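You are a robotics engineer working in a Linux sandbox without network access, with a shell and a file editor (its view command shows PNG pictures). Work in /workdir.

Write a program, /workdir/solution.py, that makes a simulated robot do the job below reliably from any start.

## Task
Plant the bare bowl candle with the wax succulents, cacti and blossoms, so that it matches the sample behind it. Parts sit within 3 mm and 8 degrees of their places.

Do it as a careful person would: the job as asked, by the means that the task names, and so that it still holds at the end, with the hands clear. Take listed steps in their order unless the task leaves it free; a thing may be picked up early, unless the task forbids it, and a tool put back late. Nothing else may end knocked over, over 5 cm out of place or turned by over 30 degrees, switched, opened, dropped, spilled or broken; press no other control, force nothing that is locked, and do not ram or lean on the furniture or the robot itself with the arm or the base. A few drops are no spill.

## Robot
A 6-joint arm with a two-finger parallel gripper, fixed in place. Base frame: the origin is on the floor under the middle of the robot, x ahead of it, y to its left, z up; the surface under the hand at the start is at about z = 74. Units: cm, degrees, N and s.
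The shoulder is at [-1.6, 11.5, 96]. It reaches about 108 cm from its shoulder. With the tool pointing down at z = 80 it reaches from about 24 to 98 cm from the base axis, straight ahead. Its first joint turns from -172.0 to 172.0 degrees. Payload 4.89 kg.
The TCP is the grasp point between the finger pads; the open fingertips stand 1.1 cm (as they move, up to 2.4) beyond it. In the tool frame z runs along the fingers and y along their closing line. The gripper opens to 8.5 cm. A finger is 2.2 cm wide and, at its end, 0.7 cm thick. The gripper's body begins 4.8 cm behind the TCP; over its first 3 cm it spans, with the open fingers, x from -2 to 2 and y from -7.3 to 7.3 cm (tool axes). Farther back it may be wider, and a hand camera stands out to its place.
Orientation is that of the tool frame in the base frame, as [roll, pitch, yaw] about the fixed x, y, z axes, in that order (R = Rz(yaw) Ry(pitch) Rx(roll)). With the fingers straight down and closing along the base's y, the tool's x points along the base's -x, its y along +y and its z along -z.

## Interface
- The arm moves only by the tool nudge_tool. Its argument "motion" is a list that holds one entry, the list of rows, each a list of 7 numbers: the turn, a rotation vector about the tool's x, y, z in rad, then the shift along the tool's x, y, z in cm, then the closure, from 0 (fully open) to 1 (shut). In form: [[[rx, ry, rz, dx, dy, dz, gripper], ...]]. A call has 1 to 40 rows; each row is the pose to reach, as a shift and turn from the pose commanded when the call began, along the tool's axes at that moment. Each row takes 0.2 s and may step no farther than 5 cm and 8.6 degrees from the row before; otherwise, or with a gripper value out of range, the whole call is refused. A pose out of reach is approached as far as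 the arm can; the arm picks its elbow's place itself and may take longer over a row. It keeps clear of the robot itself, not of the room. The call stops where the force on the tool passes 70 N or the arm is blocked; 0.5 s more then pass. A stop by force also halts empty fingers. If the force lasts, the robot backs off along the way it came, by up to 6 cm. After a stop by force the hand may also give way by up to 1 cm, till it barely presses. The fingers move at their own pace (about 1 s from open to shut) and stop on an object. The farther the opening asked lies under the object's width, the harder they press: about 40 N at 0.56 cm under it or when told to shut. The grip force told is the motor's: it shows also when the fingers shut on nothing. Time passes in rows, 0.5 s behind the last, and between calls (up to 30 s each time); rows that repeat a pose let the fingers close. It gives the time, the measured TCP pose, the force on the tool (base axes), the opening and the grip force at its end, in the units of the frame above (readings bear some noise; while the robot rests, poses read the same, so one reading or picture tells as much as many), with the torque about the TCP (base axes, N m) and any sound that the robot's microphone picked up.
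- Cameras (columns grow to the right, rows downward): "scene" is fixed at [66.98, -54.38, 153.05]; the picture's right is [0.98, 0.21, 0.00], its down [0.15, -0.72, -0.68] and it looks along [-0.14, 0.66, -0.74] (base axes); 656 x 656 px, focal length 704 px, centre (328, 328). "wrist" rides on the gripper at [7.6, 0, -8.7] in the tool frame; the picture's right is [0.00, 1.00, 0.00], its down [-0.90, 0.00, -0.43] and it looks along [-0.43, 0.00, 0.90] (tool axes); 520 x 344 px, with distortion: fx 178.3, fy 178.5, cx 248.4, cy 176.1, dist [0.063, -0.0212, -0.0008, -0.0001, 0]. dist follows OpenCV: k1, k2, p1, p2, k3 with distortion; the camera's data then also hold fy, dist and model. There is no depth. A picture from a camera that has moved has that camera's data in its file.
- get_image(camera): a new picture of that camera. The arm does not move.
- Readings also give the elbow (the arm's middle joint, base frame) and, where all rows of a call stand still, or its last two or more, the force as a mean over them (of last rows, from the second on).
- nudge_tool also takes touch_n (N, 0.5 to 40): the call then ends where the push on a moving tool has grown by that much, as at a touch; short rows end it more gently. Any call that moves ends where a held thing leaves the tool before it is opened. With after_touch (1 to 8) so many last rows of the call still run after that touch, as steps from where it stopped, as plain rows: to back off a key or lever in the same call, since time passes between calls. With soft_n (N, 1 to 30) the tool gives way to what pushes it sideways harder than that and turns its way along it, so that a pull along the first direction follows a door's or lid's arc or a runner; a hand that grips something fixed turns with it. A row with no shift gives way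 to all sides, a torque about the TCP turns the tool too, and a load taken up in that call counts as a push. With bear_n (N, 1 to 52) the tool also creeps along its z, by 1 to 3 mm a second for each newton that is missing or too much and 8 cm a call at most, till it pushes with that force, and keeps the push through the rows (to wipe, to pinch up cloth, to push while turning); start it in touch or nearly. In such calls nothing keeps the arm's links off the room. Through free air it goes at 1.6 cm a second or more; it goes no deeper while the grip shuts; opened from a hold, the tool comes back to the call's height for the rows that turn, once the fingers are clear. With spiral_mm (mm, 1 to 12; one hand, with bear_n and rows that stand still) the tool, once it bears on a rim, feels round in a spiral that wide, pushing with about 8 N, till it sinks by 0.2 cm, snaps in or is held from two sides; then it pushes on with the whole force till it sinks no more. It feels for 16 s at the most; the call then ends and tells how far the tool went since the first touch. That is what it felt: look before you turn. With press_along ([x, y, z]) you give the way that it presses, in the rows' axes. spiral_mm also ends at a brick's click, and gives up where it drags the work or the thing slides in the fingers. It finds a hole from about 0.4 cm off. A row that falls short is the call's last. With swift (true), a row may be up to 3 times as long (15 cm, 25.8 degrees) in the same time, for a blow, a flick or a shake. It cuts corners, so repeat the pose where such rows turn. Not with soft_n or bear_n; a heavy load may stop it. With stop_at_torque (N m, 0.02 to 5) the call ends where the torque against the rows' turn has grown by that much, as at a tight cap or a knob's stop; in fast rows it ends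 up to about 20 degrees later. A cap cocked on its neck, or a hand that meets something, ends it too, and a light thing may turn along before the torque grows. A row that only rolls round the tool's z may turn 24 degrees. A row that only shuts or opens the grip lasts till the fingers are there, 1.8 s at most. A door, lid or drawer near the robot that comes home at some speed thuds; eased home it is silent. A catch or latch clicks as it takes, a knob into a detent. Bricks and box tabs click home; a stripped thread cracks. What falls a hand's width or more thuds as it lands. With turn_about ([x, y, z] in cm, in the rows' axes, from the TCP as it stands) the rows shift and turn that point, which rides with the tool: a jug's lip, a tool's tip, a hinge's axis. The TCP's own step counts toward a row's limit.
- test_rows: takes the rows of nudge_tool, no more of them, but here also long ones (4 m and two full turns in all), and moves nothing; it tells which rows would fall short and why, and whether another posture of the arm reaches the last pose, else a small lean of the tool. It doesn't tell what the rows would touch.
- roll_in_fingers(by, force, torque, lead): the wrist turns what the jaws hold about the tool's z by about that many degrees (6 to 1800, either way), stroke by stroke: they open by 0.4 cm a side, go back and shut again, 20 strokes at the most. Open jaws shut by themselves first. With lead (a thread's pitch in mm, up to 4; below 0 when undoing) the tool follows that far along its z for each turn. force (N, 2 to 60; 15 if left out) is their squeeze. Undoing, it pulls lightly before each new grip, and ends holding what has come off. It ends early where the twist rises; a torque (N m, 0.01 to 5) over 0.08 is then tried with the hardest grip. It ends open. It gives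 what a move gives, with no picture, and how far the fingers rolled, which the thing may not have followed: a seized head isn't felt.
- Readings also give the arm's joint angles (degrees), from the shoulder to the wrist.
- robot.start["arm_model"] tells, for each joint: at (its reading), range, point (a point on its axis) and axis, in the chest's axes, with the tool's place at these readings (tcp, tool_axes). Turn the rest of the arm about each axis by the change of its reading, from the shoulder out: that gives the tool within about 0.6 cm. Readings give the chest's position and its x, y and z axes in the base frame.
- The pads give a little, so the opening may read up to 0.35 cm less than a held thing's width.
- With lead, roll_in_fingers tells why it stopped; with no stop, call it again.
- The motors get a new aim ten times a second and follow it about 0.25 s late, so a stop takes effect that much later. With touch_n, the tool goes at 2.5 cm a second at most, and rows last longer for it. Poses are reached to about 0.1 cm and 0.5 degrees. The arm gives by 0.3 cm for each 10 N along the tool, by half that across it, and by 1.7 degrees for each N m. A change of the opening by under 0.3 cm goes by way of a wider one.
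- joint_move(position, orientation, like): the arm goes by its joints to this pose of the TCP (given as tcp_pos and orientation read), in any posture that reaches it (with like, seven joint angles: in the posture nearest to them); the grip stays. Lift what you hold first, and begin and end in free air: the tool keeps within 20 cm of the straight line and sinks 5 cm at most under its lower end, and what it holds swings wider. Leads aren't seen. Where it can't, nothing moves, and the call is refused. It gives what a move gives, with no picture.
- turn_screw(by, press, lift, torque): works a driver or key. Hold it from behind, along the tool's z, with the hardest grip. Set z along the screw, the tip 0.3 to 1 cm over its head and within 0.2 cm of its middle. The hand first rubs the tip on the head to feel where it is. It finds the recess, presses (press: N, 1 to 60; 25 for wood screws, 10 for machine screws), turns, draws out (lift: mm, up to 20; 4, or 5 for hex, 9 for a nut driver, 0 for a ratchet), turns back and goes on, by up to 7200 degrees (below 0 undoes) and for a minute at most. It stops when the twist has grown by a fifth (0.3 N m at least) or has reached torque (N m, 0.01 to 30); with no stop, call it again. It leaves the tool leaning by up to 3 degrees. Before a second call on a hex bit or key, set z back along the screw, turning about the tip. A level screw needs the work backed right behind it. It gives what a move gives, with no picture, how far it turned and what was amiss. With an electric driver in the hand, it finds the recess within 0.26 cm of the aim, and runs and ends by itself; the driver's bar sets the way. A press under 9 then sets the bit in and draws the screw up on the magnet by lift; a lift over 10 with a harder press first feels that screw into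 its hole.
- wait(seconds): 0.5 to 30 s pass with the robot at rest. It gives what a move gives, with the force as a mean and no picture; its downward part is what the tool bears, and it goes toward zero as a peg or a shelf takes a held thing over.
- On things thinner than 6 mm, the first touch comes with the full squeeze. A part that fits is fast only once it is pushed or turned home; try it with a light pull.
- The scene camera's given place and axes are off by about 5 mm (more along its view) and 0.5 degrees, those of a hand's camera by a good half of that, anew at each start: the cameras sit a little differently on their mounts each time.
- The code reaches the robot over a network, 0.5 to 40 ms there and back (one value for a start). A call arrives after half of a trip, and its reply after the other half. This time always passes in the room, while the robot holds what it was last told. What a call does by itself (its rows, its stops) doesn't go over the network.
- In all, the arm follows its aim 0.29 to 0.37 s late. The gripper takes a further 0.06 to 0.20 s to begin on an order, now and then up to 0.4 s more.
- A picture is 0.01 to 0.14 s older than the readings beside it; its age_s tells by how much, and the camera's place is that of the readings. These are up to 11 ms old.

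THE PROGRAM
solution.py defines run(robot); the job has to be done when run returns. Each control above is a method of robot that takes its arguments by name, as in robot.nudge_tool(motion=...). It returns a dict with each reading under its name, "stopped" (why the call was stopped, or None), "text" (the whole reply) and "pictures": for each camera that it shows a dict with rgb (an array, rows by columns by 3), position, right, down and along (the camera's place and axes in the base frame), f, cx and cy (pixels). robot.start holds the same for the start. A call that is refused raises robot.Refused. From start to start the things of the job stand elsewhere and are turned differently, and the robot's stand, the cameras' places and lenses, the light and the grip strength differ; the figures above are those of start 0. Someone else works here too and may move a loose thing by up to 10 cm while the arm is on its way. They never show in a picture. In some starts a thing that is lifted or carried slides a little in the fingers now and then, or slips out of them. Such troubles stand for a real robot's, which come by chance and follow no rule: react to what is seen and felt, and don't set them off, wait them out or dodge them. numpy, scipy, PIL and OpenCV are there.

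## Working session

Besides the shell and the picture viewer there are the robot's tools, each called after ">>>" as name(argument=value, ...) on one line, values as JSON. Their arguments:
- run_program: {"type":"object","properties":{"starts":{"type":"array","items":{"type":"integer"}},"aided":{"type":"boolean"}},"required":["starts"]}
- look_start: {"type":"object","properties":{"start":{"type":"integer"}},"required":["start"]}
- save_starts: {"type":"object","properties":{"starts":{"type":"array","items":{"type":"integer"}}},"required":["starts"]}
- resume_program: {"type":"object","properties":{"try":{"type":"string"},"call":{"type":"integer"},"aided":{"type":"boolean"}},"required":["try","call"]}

Start 0 reads:
time: 0.0
tcp_pos: [32.23, 33.42, 105.98]
orientation: [-180.0, 0.0, 180.0]
contact_force: [1.0, -0.3, -0.2]
ft_torque: [-0.02, -0.02, 0.02]
grip_width: 8.53
gripper_force: 0.0
joint angles: [33.5, -11.1, 0.0, 112.1, 101.1, 90.0, 33.5]
elbow: [-1.06, -3.79, 137.87]
chest position: [-0.0, 0.0, 96.0]
chest axes: [[1.0, 0.0, 0.0], [0.0, 1.0, 0.0], [0.0, 0.0, 1.0]]
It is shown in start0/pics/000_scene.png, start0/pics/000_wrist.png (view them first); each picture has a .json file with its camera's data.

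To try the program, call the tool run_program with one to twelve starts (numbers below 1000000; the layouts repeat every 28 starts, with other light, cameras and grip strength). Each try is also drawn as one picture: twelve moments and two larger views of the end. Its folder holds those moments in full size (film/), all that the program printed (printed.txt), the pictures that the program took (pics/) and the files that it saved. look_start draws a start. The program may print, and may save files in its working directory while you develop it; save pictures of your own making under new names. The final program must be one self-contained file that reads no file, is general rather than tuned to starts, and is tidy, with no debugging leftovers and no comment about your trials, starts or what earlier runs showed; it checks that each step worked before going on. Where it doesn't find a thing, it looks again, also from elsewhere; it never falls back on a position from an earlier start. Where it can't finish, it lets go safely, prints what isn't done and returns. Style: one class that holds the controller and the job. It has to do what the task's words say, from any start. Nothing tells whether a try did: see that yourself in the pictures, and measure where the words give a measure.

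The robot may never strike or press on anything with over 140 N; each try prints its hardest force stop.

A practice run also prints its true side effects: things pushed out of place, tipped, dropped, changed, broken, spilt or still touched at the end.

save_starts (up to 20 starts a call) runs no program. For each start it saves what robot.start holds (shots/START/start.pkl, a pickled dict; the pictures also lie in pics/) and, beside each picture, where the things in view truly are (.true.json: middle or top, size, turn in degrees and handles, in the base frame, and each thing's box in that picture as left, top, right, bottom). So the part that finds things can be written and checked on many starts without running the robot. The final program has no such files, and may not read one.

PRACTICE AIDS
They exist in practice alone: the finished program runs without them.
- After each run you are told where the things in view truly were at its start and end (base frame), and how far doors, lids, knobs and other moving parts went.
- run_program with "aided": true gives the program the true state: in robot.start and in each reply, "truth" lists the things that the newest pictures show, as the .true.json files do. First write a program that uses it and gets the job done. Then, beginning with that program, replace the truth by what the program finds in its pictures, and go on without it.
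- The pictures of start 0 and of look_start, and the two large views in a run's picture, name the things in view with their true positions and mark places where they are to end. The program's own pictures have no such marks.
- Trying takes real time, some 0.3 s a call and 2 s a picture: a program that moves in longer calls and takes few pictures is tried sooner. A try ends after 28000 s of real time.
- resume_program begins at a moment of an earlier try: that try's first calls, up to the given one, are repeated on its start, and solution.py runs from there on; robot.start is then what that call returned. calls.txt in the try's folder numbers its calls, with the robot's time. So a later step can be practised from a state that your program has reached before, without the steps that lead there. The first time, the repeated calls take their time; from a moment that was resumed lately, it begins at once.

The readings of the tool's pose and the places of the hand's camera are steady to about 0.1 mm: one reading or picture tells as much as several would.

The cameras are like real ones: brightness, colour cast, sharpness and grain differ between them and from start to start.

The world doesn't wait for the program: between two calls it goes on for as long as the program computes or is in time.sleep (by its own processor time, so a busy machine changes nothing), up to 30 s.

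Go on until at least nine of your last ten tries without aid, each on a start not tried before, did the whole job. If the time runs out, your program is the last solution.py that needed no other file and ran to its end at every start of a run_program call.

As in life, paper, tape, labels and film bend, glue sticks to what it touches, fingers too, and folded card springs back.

View /workdir/start0/pics/000_scene.png

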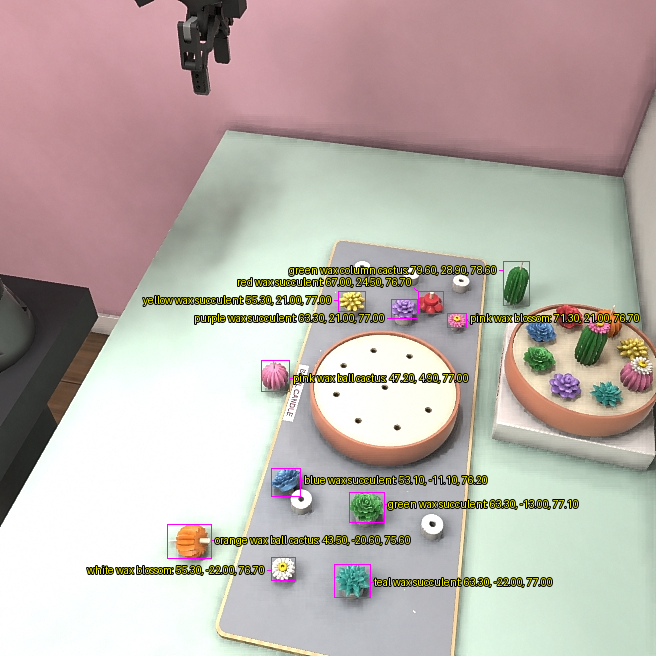

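View /workdir/start0/pics/000_wrist.png

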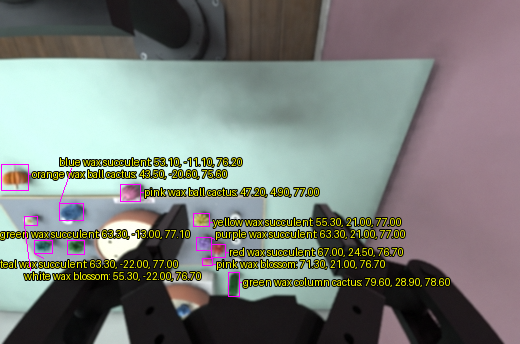

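```bash
cd /workdir; ls -laR . | head -50; cat start0/pics/*.json; nproc; python3 -c "import cv2, scipy, numpy; print(cv2.__version__, scipy.__version__, numpy.__version__)"
```

```text
.:
total 16
drwxr-xr-x  4 agent agent 4096 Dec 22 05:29 .
drwxr-xr-x 22 root  root  4096 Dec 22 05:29 ..
drwxr-xr-x  2 agent agent 4096 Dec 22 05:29 pics
drwxr-xr-x  3 agent agent 4096 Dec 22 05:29 start0

./pics:
total 8
drwxr-xr-x 2 agent agent 4096 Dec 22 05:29 .
drwxr-xr-x 4 agent agent 4096 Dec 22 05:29 ..

./start0:
total 12
drwxr-xr-x 3 agent agent 4096 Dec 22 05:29 .
drwxr-xr-x 4 agent agent 4096 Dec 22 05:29 ..
drwxr-xr-x 2 agent agent 4096 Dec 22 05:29 pics

./start0/pics:
total 756
drwxr-xr-x 2 agent agent   4096 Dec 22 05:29 .
drwxr-xr-x 3 agent agent   4096 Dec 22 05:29 ..
-rw-r--r-- 1 agent agent    194 Jan  1  1970 000_scene.json
-rw-r--r-- 1 agent agent 536283 Jan  1  1970 000_scene.png
-rw-r--r-- 1 agent agent    272 Jan  1  1970 000_wrist.json
-rw-r--r-- 1 agent agent 220492 Jan  1  1970 000_wrist.png
{"position": [66.98, -54.38, 153.05], "right": [0.9781, 0.2081, 0.0], "down": [0.153, -0.7191, -0.6779], "along": [-0.1411, 0.663, -0.7352], "f": 704.1, "cx": 328.0, "cy": 328.0, "age_s": 0.109}{"position": [24.59, 33.38, 114.65], "right": [0.0004, 1.0, -0.0021], "down": [0.9035, 0.0006, 0.4286], "along": [0.4286, -0.002, -0.9035], "f": 178.3, "cx": 248.4, "cy": 176.1, "fy": 178.5, "dist": [0.063, -0.0212, -0.0008, -0.0001, 0], "model": "radial", "age_s": 0.093}2
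4.12.0 1.16.1 2.3.5
```

>>> save_starts(starts=[0,1,2,3,4,5,6,7,8,9,10,11,12,13,14,15,16,17,18,19])

```text
shots/0: start.pkl, pics/000_scene.true.json, pics/000_wrist.true.json
shots/1: start.pkl, pics/000_scene.true.json, pics/000_wrist.true.json
shots/2: start.pkl, pics/000_scene.true.json, pics/000_wrist.true.json
shots/3: start.pkl, pics/000_scene.true.json, pics/000_wrist.true.json
shots/4: start.pkl, pics/000_scene.true.json, pics/000_wrist.true.json
shots/5: start.pkl, pics/000_scene.true.json, pics/000_wrist.true.json
shots/6: start.pkl, pics/000_scene.true.json, pics/000_wrist.true.json
shots/7: start.pkl, pics/000_scene.true.json, pics/000_wrist.true.json
shots/8: start.pkl, pics/000_scene.true.json, pics/000_wrist.true.json
shots/9: start.pkl, pics/000_scene.true.json, pics/000_wrist.true.json
shots/10: start.pkl, pics/000_scene.true.json, pics/000_wrist.true.json
shots/11: start.pkl, pics/000_scene.true.json, pics/000_wrist.true.json
shots/12: start.pkl, pics/000_scene.true.json, pics/000_wrist.true.json
shots/13: start.pkl, pics/000_scene.true.json, pics/000_wrist.true.json
shots/14: start.pkl, pics/000_scene.true.json, pics/000_wrist.true.json
shots/15: start.pkl, pics/000_scene.true.json, pics/000_wrist.true.json
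shots/16: start.pkl, pics/000_scene.true.json, pics/000_wrist.true.json
shots/17: start.pkl, pics/000_scene.true.json, pics/000_wrist.true.json
shots/18: start.pkl, pics/000_scene.true.json, pics/000_wrist.true.json
shots/19: start.pkl, pics/000_scene.true.json, pics/000_wrist.true.json
```

>>> look_start(start=1)

```text
time: 0.0
tcp_pos: [56.02, 1.42, 103.95]
orientation: [180.0, 0.0, 180.0]
contact_force: [-0.6, 0.1, -0.3]
ft_torque: [-0.01, 0.02, 0.05]
grip_width: 8.53
gripper_force: 0.1
joint angles: [-13.9, 0.6, 0.0, 104.7, 105.3, 90.0, -13.9]
elbow: [6.42, 0.61, 138.51]
chest position: [0.01, -0.01, 95.99]
chest axes: [[1.0, 0.0, 0.0], [0.0, 1.0, 0.0], [0.0, 0.0, 1.0]]
pictures: runs/002_start1/pics/000_scene.png, runs/002_start1/pics/000_wrist.png
```

```bash
cd /workdir; ls -R shots/0 runs; cat shots/0/pics/000_scene.true.json; python3 -c "
import pickle
d=pickle.load(open('shots/0/start.pkl','rb'))
for k,v in d.items():
    if k!='pictures': print(k, v)
for k,v in d['pictures'].items():
    print(k,{a:(b if a!='rgb' else b.shape) for a,b in v.items()})
"
```

```text
runs:
002_start1

runs/002_start1:
pics

runs/002_start1/pics:
000_scene.json
000_scene.png
000_wrist.json
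000_wrist.png

shots/0:
pics
start.pkl

shots/0/pics:
000_scene.json
000_scene.png
000_scene.true.json
000_wrist.json
000_wrist.png
000_wrist.true.json
{"time_s": 0.0, "things": [{"name": "green wax succulent", "centre": [63.3, -13.0, 77.1], "size": [3.6, 3.6, 3.5], "yaw": -90.0, "tilt": 0, "foot_top_z": [75.3, 78.8], "box": [349, 492, 384, 522]}, {"name": "purple wax succulent", "centre": [63.3, 21.0, 77.0], "size": [3.6, 3.6, 3.5], "yaw": -90.0, "tilt": 0, "foot_top_z": [75.3, 78.8], "box": [391, 299, 417, 318]}, {"name": "teal wax succulent", "centre": [63.3, -22.0, 77.0], "size": [3.6, 3.6, 3.4], "yaw": -90.0, "tilt": 0, "foot_top_z": [75.3, 78.7], "box": [334, 564, 370, 597]}, {"name": "pink wax ball cactus", "centre": [47.2, 4.9, 77.0], "size": [3.7, 3.7, 6.0], "yaw": -30.0, "tilt": 0, "foot_top_z": [74.0, 80.0], "box": [261, 360, 289, 391]}, {"name": "yellow wax succulent", "centre": [55.3, 21.0, 77.0], "size": [3.6, 3.6, 3.4], "yaw": -90.0, "tilt": 0, "foot_top_z": [75.3, 78.7], "box": [338, 291, 365, 311]}, {"name": "orange wax ball cactus", "centre": [43.5, -20.6, 75.6], "size": [3.7, 3.7, 6.0], "yaw": -35.0, "tilt": 112, "foot_top_z": [72.4, 78.8], "box": [167, 524, 211, 558]}, {"name": "red wax succulent", "centre": [67.0, 24.5, 76.7], "size": [3.6, 3.6, 3.6], "yaw": -22.0, "tilt": 180, "foot_top_z": [74.9, 78.5], "box": [418, 291, 443, 313]}, {"name": "blue wax succulent", "centre": [53.1, -11.1, 76.2], "size": [3.6, 3.6, 3.5], "yaw": 13.0, "tilt": 50, "foot_top_z": [73.1, 79.3], "box": [271, 468, 300, 496]}, {"name": "green wax column cactus", "centre": [79.6, 28.9, 78.6], "size": [3.0, 3.0, 9.2], "yaw": -75.0, "tilt": 0, "foot_top_z": [74.0, 83.2], "box": [503, 261, 529, 305]}, {"name": "pink wax blossom", "centre": [71.3, 21.0, 76.7], "size": [2.6, 2.6, 0.9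], "yaw": -90.0, "tilt": 0, "foot_top_z": [76.3, 77.2], "box": [447, 313, 466, 327]}, {"name": "white wax blossom", "centre": [55.3, -22.0, 76.7], "size": [2.6, 2.6, 0.9], "yaw": -90.0, "tilt": 0, "foot_top_z": [76.3, 77.2], "box": [271, 557, 295, 580]}]}stopped None
text time: 0.0
tcp_pos: [32.23, 33.42, 105.98]
orientation: [-180.0, 0.0, 180.0]
contact_force: [1.0, -0.3, -0.2]
ft_torque: [-0.02, -0.02, 0.02]
grip_width: 8.53
gripper_force: 0.0
joint angles: [33.5, -11.1, 0.0, 112.1, 101.1, 90.0, 33.5]
elbow: [-1.06, -3.79, 137.87]
chest position: [-0.0, 0.0, 96.0]
chest axes: [[1.0, 0.0, 0.0], [0.0, 1.0, 0.0], [0.0, 0.0, 1.0]]
time 0.0
tcp_pos [32.23, 33.42, 105.98]
orientation [-180.0, 0.0, 180.0]
contact_force [1.0, -0.3, -0.2]
ft_torque [-0.02, -0.02, 0.02]
grip_width 8.53
gripper_force 0.0
joint angles [33.5, -11.1, 0.0, 112.1, 101.1, 90.0, 33.5]
elbow [-1.06, -3.79, 137.87]
chest position [-0.0, 0.0, 96.0]
chest axes [[1.0, 0.0, 0.0], [0.0, 1.0, 0.0], [0.0, 0.0, 1.0]]
arm_model {'at': [33.51, -11.06, 0.0, 112.12, 101.07, 90.0, 33.5], 'range': [[-170.0, 170.0], [-95.0, 112.0], [0.0, 0.0], [2.0, 164.0], [-66.0, 273.0], [-170.0, 170.0], [-175.0, 175.0]], 'point': [[6.0, 0.0, 0.0], [-1.62, 11.51, 0.0], [-1.62, 11.51, 0.0], [-1.18, -3.92, 41.71], [30.9, 17.32, 34.19], [23.88, 27.91, 34.19], [32.22, 33.43, 24.19]], 'axis': [[0.0, 0.0, 1.0], [-0.5521, 0.8338, 0.0], [0.0, 0.0, 0.0], [-0.5521, 0.8338, 0.0], [0.5521, -0.8338, 0.0], [-0.8338, -0.5521, 0.0], [0.0, 0.0, -1.0]], 'slides': [False, False, False, False, False, False, False], 'tcp': [32.22, 33.43, 9.98], 'tool_axes': [[-1.0, -0.0001, 0.0], [-0.0001, 1.0, 0.0], [0.0, 0.0, -1.0]]}
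scene {'position': array([ 66.98, -54.38, 153.05]), 'right': array([0.9781, 0.2081, 0.    ]), 'down': array([ 0.153 , -0.7191, -0.6779]), 'along': array([-0.1411,  0.663 , -0.7352]), 'f': 704.1, 'cx': 328.0, 'cy': 328.0, 'age_s': 0.109, 'rgb': (656, 656, 3)}
wrist {'position': array([ 24.59,  33.38, 114.65]), 'right': array([ 4.0e-04,  1.0e+00, -2.1e-03]), 'down': array([9.035e-01, 6.000e-04, 4.286e-01]), 'along': array([ 0.4286, -0.002 , -0.9035]), 'f': 178.3, 'cx': 248.4, 'cy': 176.1, 'fy': 178.5, 'dist': array([ 0.063 , -0.0212, -0.0008, -0.0001,  0.    ]), 'model': 'radial', 'age_s': 0.093, 'rgb': (344, 520, 3)}
```

View /workdir/runs/002_start1/pics/000_scene.png

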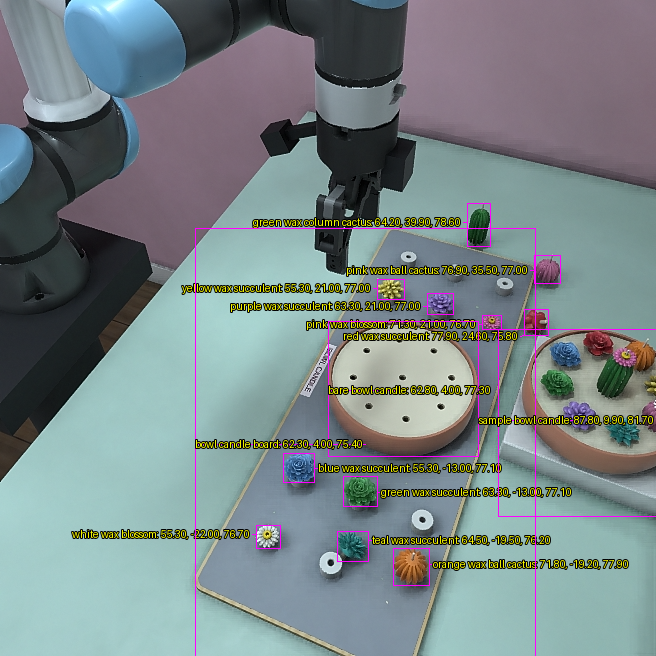

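View /workdir/runs/002_start1/pics/000_wrist.png

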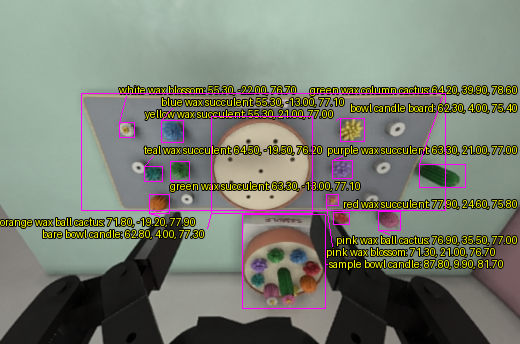

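>>> save_starts(starts=[20,21,22,23,24,25,26,27])

```text
shots/20: start.pkl, pics/000_scene.true.json, pics/000_wrist.true.json
shots/21: start.pkl, pics/000_scene.true.json, pics/000_wrist.true.json
shots/22: start.pkl, pics/000_scene.true.json, pics/000_wrist.true.json
shots/23: start.pkl, pics/000_scene.true.json, pics/000_wrist.true.json
shots/24: start.pkl, pics/000_scene.true.json, pics/000_wrist.true.json
shots/25: start.pkl, pics/000_scene.true.json, pics/000_wrist.true.json
shots/26: start.pkl, pics/000_scene.true.json, pics/000_wrist.true.json
shots/27: start.pkl, pics/000_scene.true.json, pics/000_wrist.true.json
```

```bash
cd /workdir; cat > tab.py <<'E'
import json,pickle
for s in range(28):
    d=pickle.load(open(f'shots/{s}/start.pkl','rb'))
    print('==',s,d['tcp_pos'],d['orientation'],d['pictures']['scene']['position'],d['pictures']['scene']['f'],d['pictures']['wrist']['f'], d['arm_model']['point'][0],d['chest position'])
    T={}
    for c in ('scene','wrist'):
        for t in json.load(open(f'shots/{s}/pics/000_{c}.true.json'))['things']: T[t['name']]=t
    for n in sorted(T):
        t=T[n]
        print('   %-25s'%n,t['centre'],t['size'],t['yaw'],t['tilt'],t['foot_top_z'],{k:v for k,v in t.items() if k not in('name','centre','size','yaw','tilt','foot_top_z','box')} or '')
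E
python3 tab.py | head -190
```

```text
== 0 [32.23, 33.42, 105.98] [-180.0, 0.0, 180.0] [ 66.98 -54.38 153.05] 704.1 178.3 [6.0, 0.0, 0.0] [-0.0, 0.0, 96.0]
   blue wax succulent        [53.1, -11.1, 76.2] [3.6, 3.6, 3.5] 13.0 50 [73.1, 79.3] 
   green wax column cactus   [79.6, 28.9, 78.6] [3.0, 3.0, 9.2] -75.0 0 [74.0, 83.2] 
   green wax succulent       [63.3, -13.0, 77.1] [3.6, 3.6, 3.5] -90.0 0 [75.3, 78.8] 
   orange wax ball cactus    [43.5, -20.6, 75.6] [3.7, 3.7, 6.0] -35.0 112 [72.4, 78.8] 
   pink wax ball cactus      [47.2, 4.9, 77.0] [3.7, 3.7, 6.0] -30.0 0 [74.0, 80.0] 
   pink wax blossom          [71.3, 21.0, 76.7] [2.6, 2.6, 0.9] -90.0 0 [76.3, 77.2] 
   purple wax succulent      [63.3, 21.0, 77.0] [3.6, 3.6, 3.5] -90.0 0 [75.3, 78.8] 
   red wax succulent         [67.0, 24.5, 76.7] [3.6, 3.6, 3.6] -22.0 180 [74.9, 78.5] 
   teal wax succulent        [63.3, -22.0, 77.0] [3.6, 3.6, 3.4] -90.0 0 [75.3, 78.7] 
   white wax blossom         [55.3, -22.0, 76.7] [2.6, 2.6, 0.9] -90.0 0 [76.3, 77.2] 
   yellow wax succulent      [55.3, 21.0, 77.0] [3.6, 3.6, 3.4] -90.0 0 [75.3, 78.7] 
== 1 [56.02, 1.42, 103.95] [180.0, 0.0, 180.0] [ 74.45 -49.69 150.89] 662.0 178.3 [6.0, 0.0, 0.0] [0.01, -0.01, 95.99]
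   bare bowl candle          [62.8, 4.0, 77.3] [20.0, 20.0, 4.8] -90.0 0 [74.9, 79.7] 
   blue wax succulent        [55.3, -13.0, 77.1] [3.6, 3.6, 3.5] -90.0 0 [75.3, 78.8] 
   bowl candle board         [62.3, 4.0, 75.4] [68.0, 26.0, 2.9] -90.0 0 [74.0, 76.9] 
   green wax column cactus   [64.2, 39.9, 78.6] [3.0, 3.0, 9.2] 158.0 0 [74.0, 83.2] 
   green wax succulent       [63.3, -13.0, 77.1] [3.6, 3.6, 3.5] -90.0 0 [75.3, 78.8] 
   orange wax ball cactus    [71.8, -19.2, 77.9] [3.7, 3.7, 6.0] -132.0 0 [74.9, 80.9] 
   pink wax ball cactus      [76.9, 35.5, 77.0] [3.7, 3.7, 6.0] 136.0 0 [74.0, 80.0] 
   pink wax blossom          [71.3, 21.0, 76.7] [2.6, 2.6, 0.9] -90.0 0 [76.3, 77.2] 
   purple wax succulent      [63.3, 21.0, 77.0] [3.6, 3.6, 3.5] -90.0 0 [75.3, 78.8] 
   red wax succulent         [77.9, 24.6, 75.8] [3.6, 3.6, 3.6] 66.0 136 [73.0, 78.6] 
   sample bowl candle        [87.8, 9.9, 81.7] [20.0, 20.0, 15.4] -92.0 0 [74.0, 89.4] 
   teal wax succulent        [64.5, -19.5, 76.2] [3.6, 3.6, 3.4] 85.0 49 [73.4, 78.9] 
   white wax blossom         [55.3, -22.0, 76.7] [2.6, 2.6, 0.9] -90.0 0 [76.3, 77.2] 
   yellow wax succulent      [55.3, 21.0, 77.0] [3.6, 3.6, 3.4] -90.0 0 [75.3, 78.7] 
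== 2 [60.62, -6.88, 104.93] [180.0, 0.0, -180.0] [ 95.82 -31.37 137.49] 757.8 178.3 [6.0, 0.0, 0.0] [-0.0, -0.0, 95.99]
   blue wax succulent        [63.1, 17.1, 75.8] [3.6, 3.6, 3.5] -9.0 137 [72.8, 78.8] 
   green wax column cactus   [58.0, 70.6, 78.6] [3.0, 3.0, 9.2] -17.0 0 [74.0, 83.2] 
   green wax succulent       [75.2, 28.5, 77.1] [3.6, 3.6, 3.5] -45.0 0 [75.3, 78.8] 
   orange wax ball cactus    [87.3, 30.4, 77.9] [3.7, 3.7, 6.0] -125.0 0 [74.9, 80.9] 
   pink wax ball cactus      [37.3, 41.1, 77.0] [3.7, 3.7, 6.0] 140.0 0 [74.0, 80.0] 
   pink wax blossom          [56.8, 58.2, 76.7] [2.6, 2.6, 0.9] -45.0 0 [76.3, 77.2] 
   purple wax succulent      [51.1, 52.5, 77.0] [3.6, 3.6, 3.5] -45.0 0 [75.3, 78.8] 
   red wax succulent         [50.4, 64.6, 77.1] [3.6, 3.6, 3.6] -45.0 0 [75.3, 78.9] 
   teal wax succulent        [78.8, 22.1, 76.2] [3.6, 3.6, 3.4] 104.0 49 [73.4, 78.9] 
   white wax blossom         [75.9, 16.5, 76.7] [2.6, 2.6, 0.9] -45.0 0 [76.3, 77.2] 
   yellow wax succulent      [45.5, 46.9, 77.0] [3.6, 3.6, 3.4] -45.0 0 [75.3, 78.7] 
== 3 [26.48, 46.83, 105.07] [-180.0, 0.0, 180.0] [102.08 -21.63 149.9 ] 666.5 178.3 [6.0, 0.0, 0.0] [-0.02, -0.0, 95.99]
   blue wax succulent        [72.1, 19.7, 76.8] [3.6, 3.6, 3.5] 21.0 112 [74.1, 79.5] 
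   green wax column cactus   [38.1, 49.5, 76.4] [3.0, 3.0, 9.2] -109.0 90 [74.3, 78.5] 
   green wax succulent       [75.2, 21.5, 77.1] [3.6, 3.6, 3.5] -45.0 0 [75.3, 78.8] 
   orange wax ball cactus    [81.1, 2.8, 77.0] [3.7, 3.7, 6.0] -167.0 0 [74.0, 80.0] 
   pink wax ball cactus      [35.3, 42.5, 77.9] [3.7, 3.7, 6.0] -24.0 0 [74.9, 80.9] 
   pink wax blossom          [56.8, 51.1, 76.7] [2.6, 2.6, 0.9] -45.0 0 [76.3, 77.2] 
   purple wax succulent      [51.1, 45.5, 77.0] [3.6, 3.6, 3.5] -45.0 0 [75.3, 78.8] 
   red wax succulent         [52.1, 50.6, 76.7] [3.6, 3.6, 3.6] -84.0 180 [74.9, 78.5] 
   teal wax succulent        [83.8, 21.5, 76.6] [3.6, 3.6, 3.4] 113.0 180 [74.9, 78.3] 
   white wax blossom         [75.9, 9.4, 76.7] [2.6, 2.6, 0.9] -45.0 0 [76.3, 77.2] 
   yellow wax succulent      [46.3, 42.5, 76.2] [3.6, 3.6, 3.4] -9.0 49 [73.4, 79.0] 
== 4 [60.27, 4.52, 105.53] [-180.0, 0.0, 180.0] [ 19.44 -62.8  143.22] 709.0 178.3 [6.0, 0.0, 0.0] [0.01, -0.0, 96.0]
   bare bowl candle          [62.8, -6.0, 77.3] [20.0, 20.0, 4.8] -90.0 0 [74.9, 79.7] 
   blue wax succulent        [55.3, -23.0, 77.1] [3.6, 3.6, 3.5] -90.0 0 [75.3, 78.8] 
   bowl candle board         [62.3, -6.0, 75.4] [68.0, 26.0, 2.9] -90.0 0 [74.0, 76.9] 
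   green wax column cactus   [67.0, 29.3, 78.6] [3.0, 3.0, 9.2] -115.0 0 [74.0, 83.2] 
   green wax succulent       [63.3, -23.0, 77.1] [3.6, 3.6, 3.5] -90.0 0 [75.3, 78.8] 
   orange wax ball cactus    [55.0, -38.9, 77.9] [3.7, 3.7, 6.0] 91.0 0 [74.9, 80.9] 
   pink wax ball cactus      [77.4, 27.4, 77.0] [3.7, 3.7, 6.0] -166.0 0 [74.0, 80.0] 
   pink wax blossom          [71.3, 11.0, 76.7] [2.6, 2.6, 0.9] -90.0 0 [76.3, 77.2] 
   purple wax succulent      [63.3, 11.0, 77.0] [3.6, 3.6, 3.5] -90.0 0 [75.3, 78.8] 
   red wax succulent         [71.3, 20.0, 77.1] [3.6, 3.6, 3.6] -90.0 0 [75.3, 78.9] 
   sample bowl candle        [89.2, 2.7, 81.7] [20.0, 20.0, 15.4] -90.0 0 [74.0, 89.4] 
   teal wax succulent        [63.3, -32.0, 77.0] [3.6, 3.6, 3.4] -90.0 0 [75.3, 78.7] 
   white wax blossom         [55.3, -32.0, 76.7] [2.6, 2.6, 0.9] -90.0 0 [76.3, 77.2] 
   yellow wax succulent      [55.3, 11.0, 77.0] [3.6, 3.6, 3.4] -90.0 0 [75.3, 78.7] 
== 5 [44.83, -30.2, 106.24] [180.0, 0.0, 180.0] [ 53.82  66.48 159.91] 716.9 178.3 [6.0, 0.0, 0.0] [0.0, -0.02, 96.01]
   blue wax succulent        [60.3, -3.0, 77.1] [3.6, 3.6, 3.5] -90.0 0 [75.3, 78.8] 
   green wax column cactus   [51.8, 21.6, 78.6] [3.0, 3.0, 9.2] 149.0 0 [74.0, 83.2] 
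   green wax succulent       [68.3, -3.0, 77.1] [3.6, 3.6, 3.5] -90.0 0 [75.3, 78.8] 
   orange wax ball cactus    [64.7, -17.6, 77.9] [3.7, 3.7, 6.0] -25.0 0 [74.9, 80.9] 
   pink wax ball cactus      [63.7, 37.6, 77.9] [3.7, 3.7, 6.0] -73.0 0 [74.9, 80.9] 
   pink wax blossom          [76.3, 31.0, 76.7] [2.6, 2.6, 0.9] -90.0 0 [76.3, 77.2] 
   purple wax succulent      [68.3, 31.0, 77.0] [3.6, 3.6, 3.5] -90.0 0 [75.3, 78.8] 
   red wax succulent         [76.3, 40.0, 77.1] [3.6, 3.6, 3.6] -90.0 0 [75.3, 78.9] 
   teal wax succulent        [68.3, -12.0, 77.0] [3.6, 3.6, 3.4] -90.0 0 [75.3, 78.7] 
   white wax blossom         [60.3, -12.0, 76.7] [2.6, 2.6, 0.9] -90.0 0 [76.3, 77.2] 
   yellow wax succulent      [57.8, 29.8, 76.2] [3.6, 3.6, 3.4] -78.0 49 [73.4, 79.0] 
== 6 [45.68, -9.64, 107.09] [-180.0, 0.0, 180.0] [ 81.89 -52.25 146.  ] 662.4 178.3 [6.0, 0.0, 0.0] [-0.0, -0.0, 96.01]
   bare bowl candle          [62.8, 4.0, 77.3] [20.0, 20.0, 4.8] -90.0 0 [74.9, 79.7] 
   blue wax succulent        [55.3, -13.0, 77.1] [3.6, 3.6, 3.5] -90.0 0 [75.3, 78.8] 
   bowl candle board         [62.3, 4.0, 75.4] [68.0, 26.0, 2.9] -90.0 0 [74.0, 76.9] 
   green wax column cactus   [63.9, 39.3, 78.6] [3.0, 3.0, 9.2] -23.0 0 [74.0, 83.2] 
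   green wax succulent       [63.3, -13.0, 77.1] [3.6, 3.6, 3.5] -90.0 0 [75.3, 78.8] 
   orange wax ball cactus    [74.7, -19.8, 77.9] [3.7, 3.7, 6.0] 114.0 0 [74.9, 80.9] 
   pink wax ball cactus      [47.2, 24.8, 77.0] [3.7, 3.7, 6.0] -36.0 0 [74.0, 80.0] 
   pink wax blossom          [71.4, 21.0, 76.7] [2.6, 2.6, 0.9] -71.0 0 [76.3, 77.2] 
   purple wax succulent      [60.5, 20.7, 76.2] [3.6, 3.6, 3.5] -76.0 49 [73.4, 79.0] 
   red wax succulent         [69.5, 23.3, 76.7] [3.6, 3.6, 3.6] 92.0 177 [74.8, 78.7] 
   teal wax succulent        [63.3, -22.0, 77.0] [3.6, 3.6, 3.4] -90.0 0 [75.3, 78.7] 
   white wax blossom         [55.3, -22.0, 76.7] [2.6, 2.6, 0.9] -90.0 0 [76.3, 77.2] 
   yellow wax succulent      [55.3, 21.0, 77.0] [3.6, 3.6, 3.4] -90.0 0 [75.3, 78.7] 
== 7 [41.82, 26.5, 109.9] [180.0, 0.1, -180.0] [ 50.25 -58.91 146.74] 760.8 178.3 [6.0, 0.0, 0.0] [-0.0, 0.01, 96.01]
   bare bowl candle          [62.8, 4.0, 77.3] [20.0, 20.0, 4.8] -90.0 0 [74.9, 79.7] 
   blue wax succulent        [55.3, -13.0, 77.1] [3.6, 3.6, 3.5] -90.0 0 [75.3, 78.8] 
   green wax column cactus   [57.8, 26.6, 76.4] [3.0, 3.0, 9.2] 102.0 90 [74.9, 77.9] 
   green wax succulent       [63.3, -13.0, 77.1] [3.6, 3.6, 3.5] -90.0 0 [75.3, 78.8] 
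   orange wax ball cactus    [72.2, -22.0, 77.9] [3.7, 3.7, 6.0] -2.0 0 [74.9, 80.9] 
   pink wax ball cactus      [51.7, 29.5, 77.9] [3.7, 3.7, 6.0] 57.0 0 [74.9, 80.9] 
   pink wax blossom          [71.3, 21.0, 76.7] [2.6, 2.6, 0.9] -90.0 0 [76.3, 77.2] 
   purple wax succulent      [63.3, 21.0, 77.0] [3.6, 3.6, 3.5] -90.0 0 [75.3, 78.8] 
   red wax succulent         [71.3, 30.0, 77.1] [3.6, 3.6, 3.6] -90.0 0 [75.3, 78.9] 
   teal wax succulent        [63.3, -22.0, 77.0] [3.6, 3.6, 3.4] -90.0 0 [75.3, 78.7] 
   white wax blossom         [55.3, -22.0, 76.7] [2.6, 2.6, 0.9] -90.0 0 [76.3, 77.2] 
   yellow wax succulent      [55.3, 21.0, 77.0] [3.6, 3.6, 3.4] -90.0 0 [75.3, 78.7] 
== 8 [59.22, -19.94, 104.28] [-180.0, 0.0, 180.0] [ 46.88  52.55 161.1 ] 673.5 178.3 [6.0, 0.0, 0.0] [0.01, -0.01, 95.99]
   bare bowl candle          [62.8, 4.0, 77.3] [20.0, 20.0, 4.8] -90.0 0 [74.9, 79.7] 
   blue wax succulent        [55.3, -13.0, 77.1] [3.6, 3.6, 3.5] -90.0 0 [75.3, 78.8] 
   bowl candle board         [62.3, 4.0, 75.4] [68.0, 26.0, 2.9] -90.0 0 [74.0, 76.9] 
   green wax column cactus   [78.8, 34.1, 78.6] [3.0, 3.0, 9.2] -77.0 0 [74.0, 83.2] 
   green wax succulent       [68.6, -17.5, 76.7] [3.6, 3.6, 3.5] -58.0 180 [74.9, 78.4] 
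   orange wax ball cactus    [55.1, -29.8, 77.9] [3.7, 3.7, 6.0] 173.0 0 [74.9, 80.9] 
   pink wax ball cactus      [46.9, 0.9, 77.0] [3.7, 3.7, 6.0] -52.0 0 [74.0, 80.0] 
   pink wax blossom          [71.3, 21.0, 76.7] [2.6, 2.6, 0.9] -90.0 0 [76.3, 77.2] 
   purple wax succulent      [63.3, 21.0, 77.0] [3.6, 3.6, 3.5] -90.0 0 [75.3, 78.8] 
   red wax succulent         [71.3, 30.0, 77.1] [3.6, 3.6, 3.6] -90.0 0 [75.3, 78.9] 
   teal wax succulent        [63.3, -22.0, 77.0] [3.6, 3.6, 3.4] -90.0 0 [75.3, 78.7] 
   white wax blossom         [55.3, -22.0, 76.7] [2.6, 2.6, 0.9] -90.0 0 [76.3, 77.2] 
   yellow wax succulent      [55.3, 21.0, 77.0] [3.6, 3.6, 3.4] -90.0 0 [75.3, 78.7] 
== 9 [57.49, 6.66, 105.58] [-180.0, 0.0, -180.0] [ 53.26 -67.   135.56] 802.0 178.3 [6.0, 0.0, 0.0] [-0.02, 0.0, 95.99]
   bare bowl candle          [62.8, 4.0, 77.3] [20.0, 20.0, 4.8] -90.0 0 [74.9, 79.7] 
   blue wax succulent        [55.3, -13.0, 77.1] [3.6, 3.6, 3.5] -90.0 0 [75.3, 78.8] 
   bowl candle board         [62.3, 4.0, 75.4] [68.0, 26.0, 2.9] -90.0 0 [74.0, 76.9] 
   green wax column cactus   [60.1, 30.6, 76.4] [3.0, 3.0, 9.2] -177.0 90 [74.9, 77.9] 
   green wax succulent       [63.3, -13.0, 77.1] [3.6, 3.6, 3.5] -90.0 0 [75.3, 78.8] 
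   orange wax ball cactus    [71.1, -25.5, 77.9] [3.7, 3.7, 6.0] -34.0 0 [74.9, 80.9] 
   pink wax ball cactus      [80.2, 24.8, 77.0] [3.7, 3.7, 6.0] -113.0 0 [74.0, 80.0] 
   pink wax blossom          [71.3, 21.0, 76.7] [2.6, 2.6, 0.9] -90.0 0 [76.3, 77.2] 
   purple wax succulent      [63.3, 21.0, 77.0] [3.6, 3.6, 3.5] -90.0 0 [75.3, 78.8] 
   red wax succulent         [73.3, 26.2, 76.7] [3.6, 3.6, 3.6] -95.0 0 [74.9, 78.5] 
   sample bowl candle        [88.8, 3.7, 81.7] [20.0, 20.0, 15.4] -89.0 0 [74.0, 89.4] 
   teal wax succulent        [65.6, -20.3, 76.2] [3.6, 3.6, 3.4] -19.0 49 [73.1, 79.2] 
   white wax blossom         [55.3, -22.0, 76.7] [2.6, 2.6, 0.9] -90.0 0 [76.3, 77.2] 
   yellow wax succulent      [55.3, 21.0, 77.0] [3.6, 3.6, 3.4] -90.0 0 [75.3, 78.7] 
== 10 [43.17, 23.75, 111.1] [-180.0, 0.1, -180.0] [ 83.23  54.55 153.33] 672.4 178.3 [6.0, 0.0, 0.0] [-0.02, -0.0, 96.0]
   bare bowl candle          [62.8, 4.0, 77.3] [20.0, 20.0, 4.8] -90.0 0 [74.9, 79.7] 
   blue wax succulent        [55.3, -13.0, 77.1] [3.6, 3.6, 3.5] -90.0 0 [75.3, 78.8] 
   green wax column cactus   [47.0, 26.5, 78.6] [3.0, 3.0, 9.2] 147.0 0 [74.0, 83.2] 
   green wax succulent       [63.3, -13.0, 77.1] [3.6, 3.6, 3.5] -90.0 0 [75.3, 78.8] 
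   orange wax ball cactus    [66.0, -31.3, 77.0] [3.7, 3.7, 6.0] 101.0 0 [74.0, 80.0] 
   pink wax ball cactus      [52.6, 33.5, 77.9] [3.7, 3.7, 6.0] -169.0 0 [74.9, 80.9] 
   pink wax blossom          [71.3, 21.0, 76.7] [2.6, 2.6, 0.9] -90.0 0 [76.3, 77.2] 
   purple wax succulent      [63.3, 21.0, 77.0] [3.6, 3.6, 3.5] -90.0 0 [75.3, 78.8] 
   red wax succulent         [71.3, 30.0, 77.1] [3.6, 3.6, 3.6] -90.0 0 [75.3, 78.9] 
   teal wax succulent        [63.3, -22.0, 77.0] [3.6, 3.6, 3.4] -90.0 0 [75.3, 78.7] 
   white wax blossom         [55.3, -22.0, 76.7] [2.6, 2.6, 0.9] -90.0 0 [76.3, 77.2] 
   yellow wax succulent      [57.0, 23.3, 76.2] [3.6, 3.6, 3.4] 176.0 49 [73.1, 79.2] 
== 11 [56.59, -8.3, 107.06] [180.0, 0.0, 180.0] [ 33.67  51.55 149.32] 640.1 178.3 [6.0, 0.0, 0.0] [0.0, -0.01, 96.0]
   bare bowl candle          [67.8, 4.0, 77.3] [20.0, 20.0, 4.8] -90.0 0 [74.9, 79.7] 
   blue wax succulent        [60.3, -13.0, 77.1] [3.6, 3.6, 3.5] -90.0 0 [75.3, 78.8] 
   bowl candle board         [67.3, 4.0, 75.4] [68.0, 26.0, 2.9] -90.0 0 [74.0, 76.9] 
   green wax column cactus   [84.5, 19.7, 78.6] [3.0, 3.0, 9.2] 172.0 0 [74.0, 83.2] 
   green wax succulent       [68.9, -18.5, 76.7] [3.6, 3.6, 3.5] -32.0 137 [73.7, 79.7] 
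   orange wax ball cactus    [81.5, -21.6, 77.0] [3.7, 3.7, 6.0] -163.0 0 [74.0, 80.0] 
   pink wax ball cactus      [57.4, 30.7, 77.9] [3.7, 3.7, 6.0] -11.0 0 [74.9, 80.9] 
   pink wax blossom          [76.3, 21.0, 76.7] [2.6, 2.6, 0.9] -90.0 0 [76.3, 77.2] 
   purple wax succulent      [68.3, 21.0, 77.0] [3.6, 3.6, 3.5] -90.0 0 [75.3, 78.8] 
   red wax succulent         [76.3, 30.0, 77.1] [3.6, 3.6, 3.6] -90.0 0 [75.3, 78.9] 
   teal wax succulent        [65.2, -28.0, 76.6] [3.6, 3.6, 3.4] -131.0 180 [74.9, 78.3] 
   white wax blossom         [60.3, -22.0, 76.7] [2.6, 2.6, 0.9] -90.0 0 [76.3, 77.2] 
   yellow wax succulent      [60.3, 21.0, 77.0] [3.6, 3.6, 3.4] -90.0 0 [75.3, 78.7] 
== 12 [37.87, 22.74, 104.11] [-180.0, 0.0, -180.0] [ 79.61 -39.09 160.39] 689.4 178.3 [6.0, 0.0, 0.0] [0.01, 0.01, 96.01]
   bare bowl candle          [62.8, 9.0, 77.3] [20.0, 20.0, 4.8] -90.0 0 [74.9, 79.7] 
   blue wax succulent        [55.3, -8.0, 77.1] [3.6, 3.6, 3.5] -90.0 0 [75.3, 78.8] 
   bowl candle board         [62.3, 9.0, 75.4] [68.0, 26.0, 2.9] -90.0 0 [74.0, 76.9] 
   green wax column cactus   [46.0, 23.6, 78.6] [3.0, 3.0, 9.2] 118.0 0 [74.0, 83.2] 
   green wax succulent       [63.3, -8.0, 77.1] [3.6, 3.6, 3.5] -90.0 0 [75.3, 78.8] 
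   orange wax ball cactus    [72.7, -18.7, 77.9] [3.7, 3.7, 6.0] 72.0 0 [74.9, 80.9] 
   pink wax ball cactus      [64.6, 42.2, 76.4] [3.7, 3.7, 6.0] 62.0 142 [72.6, 80.2] 
   pink wax blossom          [71.3, 26.0, 76.7] [2.6, 2.6, 0.9] -90.0 0 [76.3, 77.2] 
   purple wax succulent      [63.3, 26.0, 77.0] [3.6, 3.6, 3.5] -90.0 0 [75.3, 78.8] 
   red wax succulent         [71.3, 35.0, 77.1] [3.6, 3.6, 3.6] -90.0 0 [75.3, 78.9] 
   teal wax succulent        [63.3, -17.0, 77.0] [3.6, 3.6, 3.4] -90.0 0 [75.3, 78.7] 
   white wax blossom         [55.3, -17.0, 76.7] [2.6, 2.6, 0.9] -90.0 0 [76.3, 77.2] 
   yellow wax succulent      [57.6, 27.6, 76.2] [3.6, 3.6, 3.4] 111.0 49 [73.4, 79.0] 
== 13 [25.36, 35.23, 101.09] [-180.0, 0.1, -179.9] [ 78.35 -84.32 155.1 ] 901.2 178.3 [6.0, 0.0, 0.0] [-0.0, 0.02, 96.01]
   blue wax succulent        [55.3, -8.0, 77.1] [3.6, 3.6, 3.5] -90.0 0 [75.3, 78.8] 
   green wax column cactus   [63.1, 41.7, 76.4] [3.0, 3.0, 9.2] -111.0 90 [74.4, 78.4] 
   green wax succulent       [64.4, -10.7, 76.2] [3.6, 3.6, 3.5] -45.0 50 [73.4, 79.0] 
   orange wax ball cactus    [47.7, -2.7, 77.0] [3.7, 3.7, 6.0] -97.0 0 [74.0, 80.0] 
   pink wax ball cactus      [47.1, 31.9, 77.0] [3.7, 3.7, 6.0] -54.0 0 [74.0, 80.0] 
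   pink wax blossom          [71.3, 26.0, 76.7] [2.6, 2.6, 0.9] -90.0 0 [76.3, 77.2] 
   purple wax succulent      [65.0, 23.7, 76.2] [3.6, 3.6, 3.5] 48.0 49 [73.4, 79.0] 
   red wax succulent         [69.5, 31.8, 76.7] [3.6, 3.6, 3.6] 69.0 0 [74.9, 78.5] 
   teal wax succulent        [63.3, -17.0, 77.0] [3.6, 3.6, 3.4] -90.0 0 [75.3, 78.7] 
   white wax blossom         [55.3, -17.0, 76.7] [2.6, 2.6, 0.9] -90.0 0 [76.3, 77.2] 
   yellow wax succulent      [58.1, 26.3, 76.2] [3.6, 3.6, 3.4] -160.0 49 [73.4, 79.0] 
== 14 [53.49, 16.71, 101.92] [180.0, 0.0, 180.0] [ 83.41 -52.38 163.57] 684.4 178.3 [6.0, 0.0, 0.0] [0.0, 0.01, 96.02]
   bare bowl candle          [67.8, -11.0, 77.3] [20.0, 20.0, 4.8] -90.0 0 [74.9, 79.7] 
   blue wax succulent        [65.8, -22.5, 76.7] [3.6, 3.6, 3.5] -55.0 180 [74.9, 78.4] Traceback (most recent call last):
  File "/workdir/tab.py", line 10, in <module>
    print('   %-25s'%n,t['centre'],t['size'],t['yaw'],t['tilt'],t['foot_top_z'],{k:v for k,v in t.items() if k not in('name','centre','size','yaw','tilt','foot_top_z','box')} or '')
    ~~~~~^^^^^^^^^^^^^^^^^^^^^^^^^^^^^^^^^^^^^^^^^^^^^^^^^^^^^^^^^^^^^^^^^^^^^^^^^^^^^^^^^^^^^^^^^^^^^^^^^^^^^^^^^^^^^^^^^^^^^^^^^^^^^^^^^^^^^^^^^^^^^^^^^^^^^^^^^^^^^^^^^^^^^^^^^^^^
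BrokenPipeError: [Errno 32] Broken pipe
```

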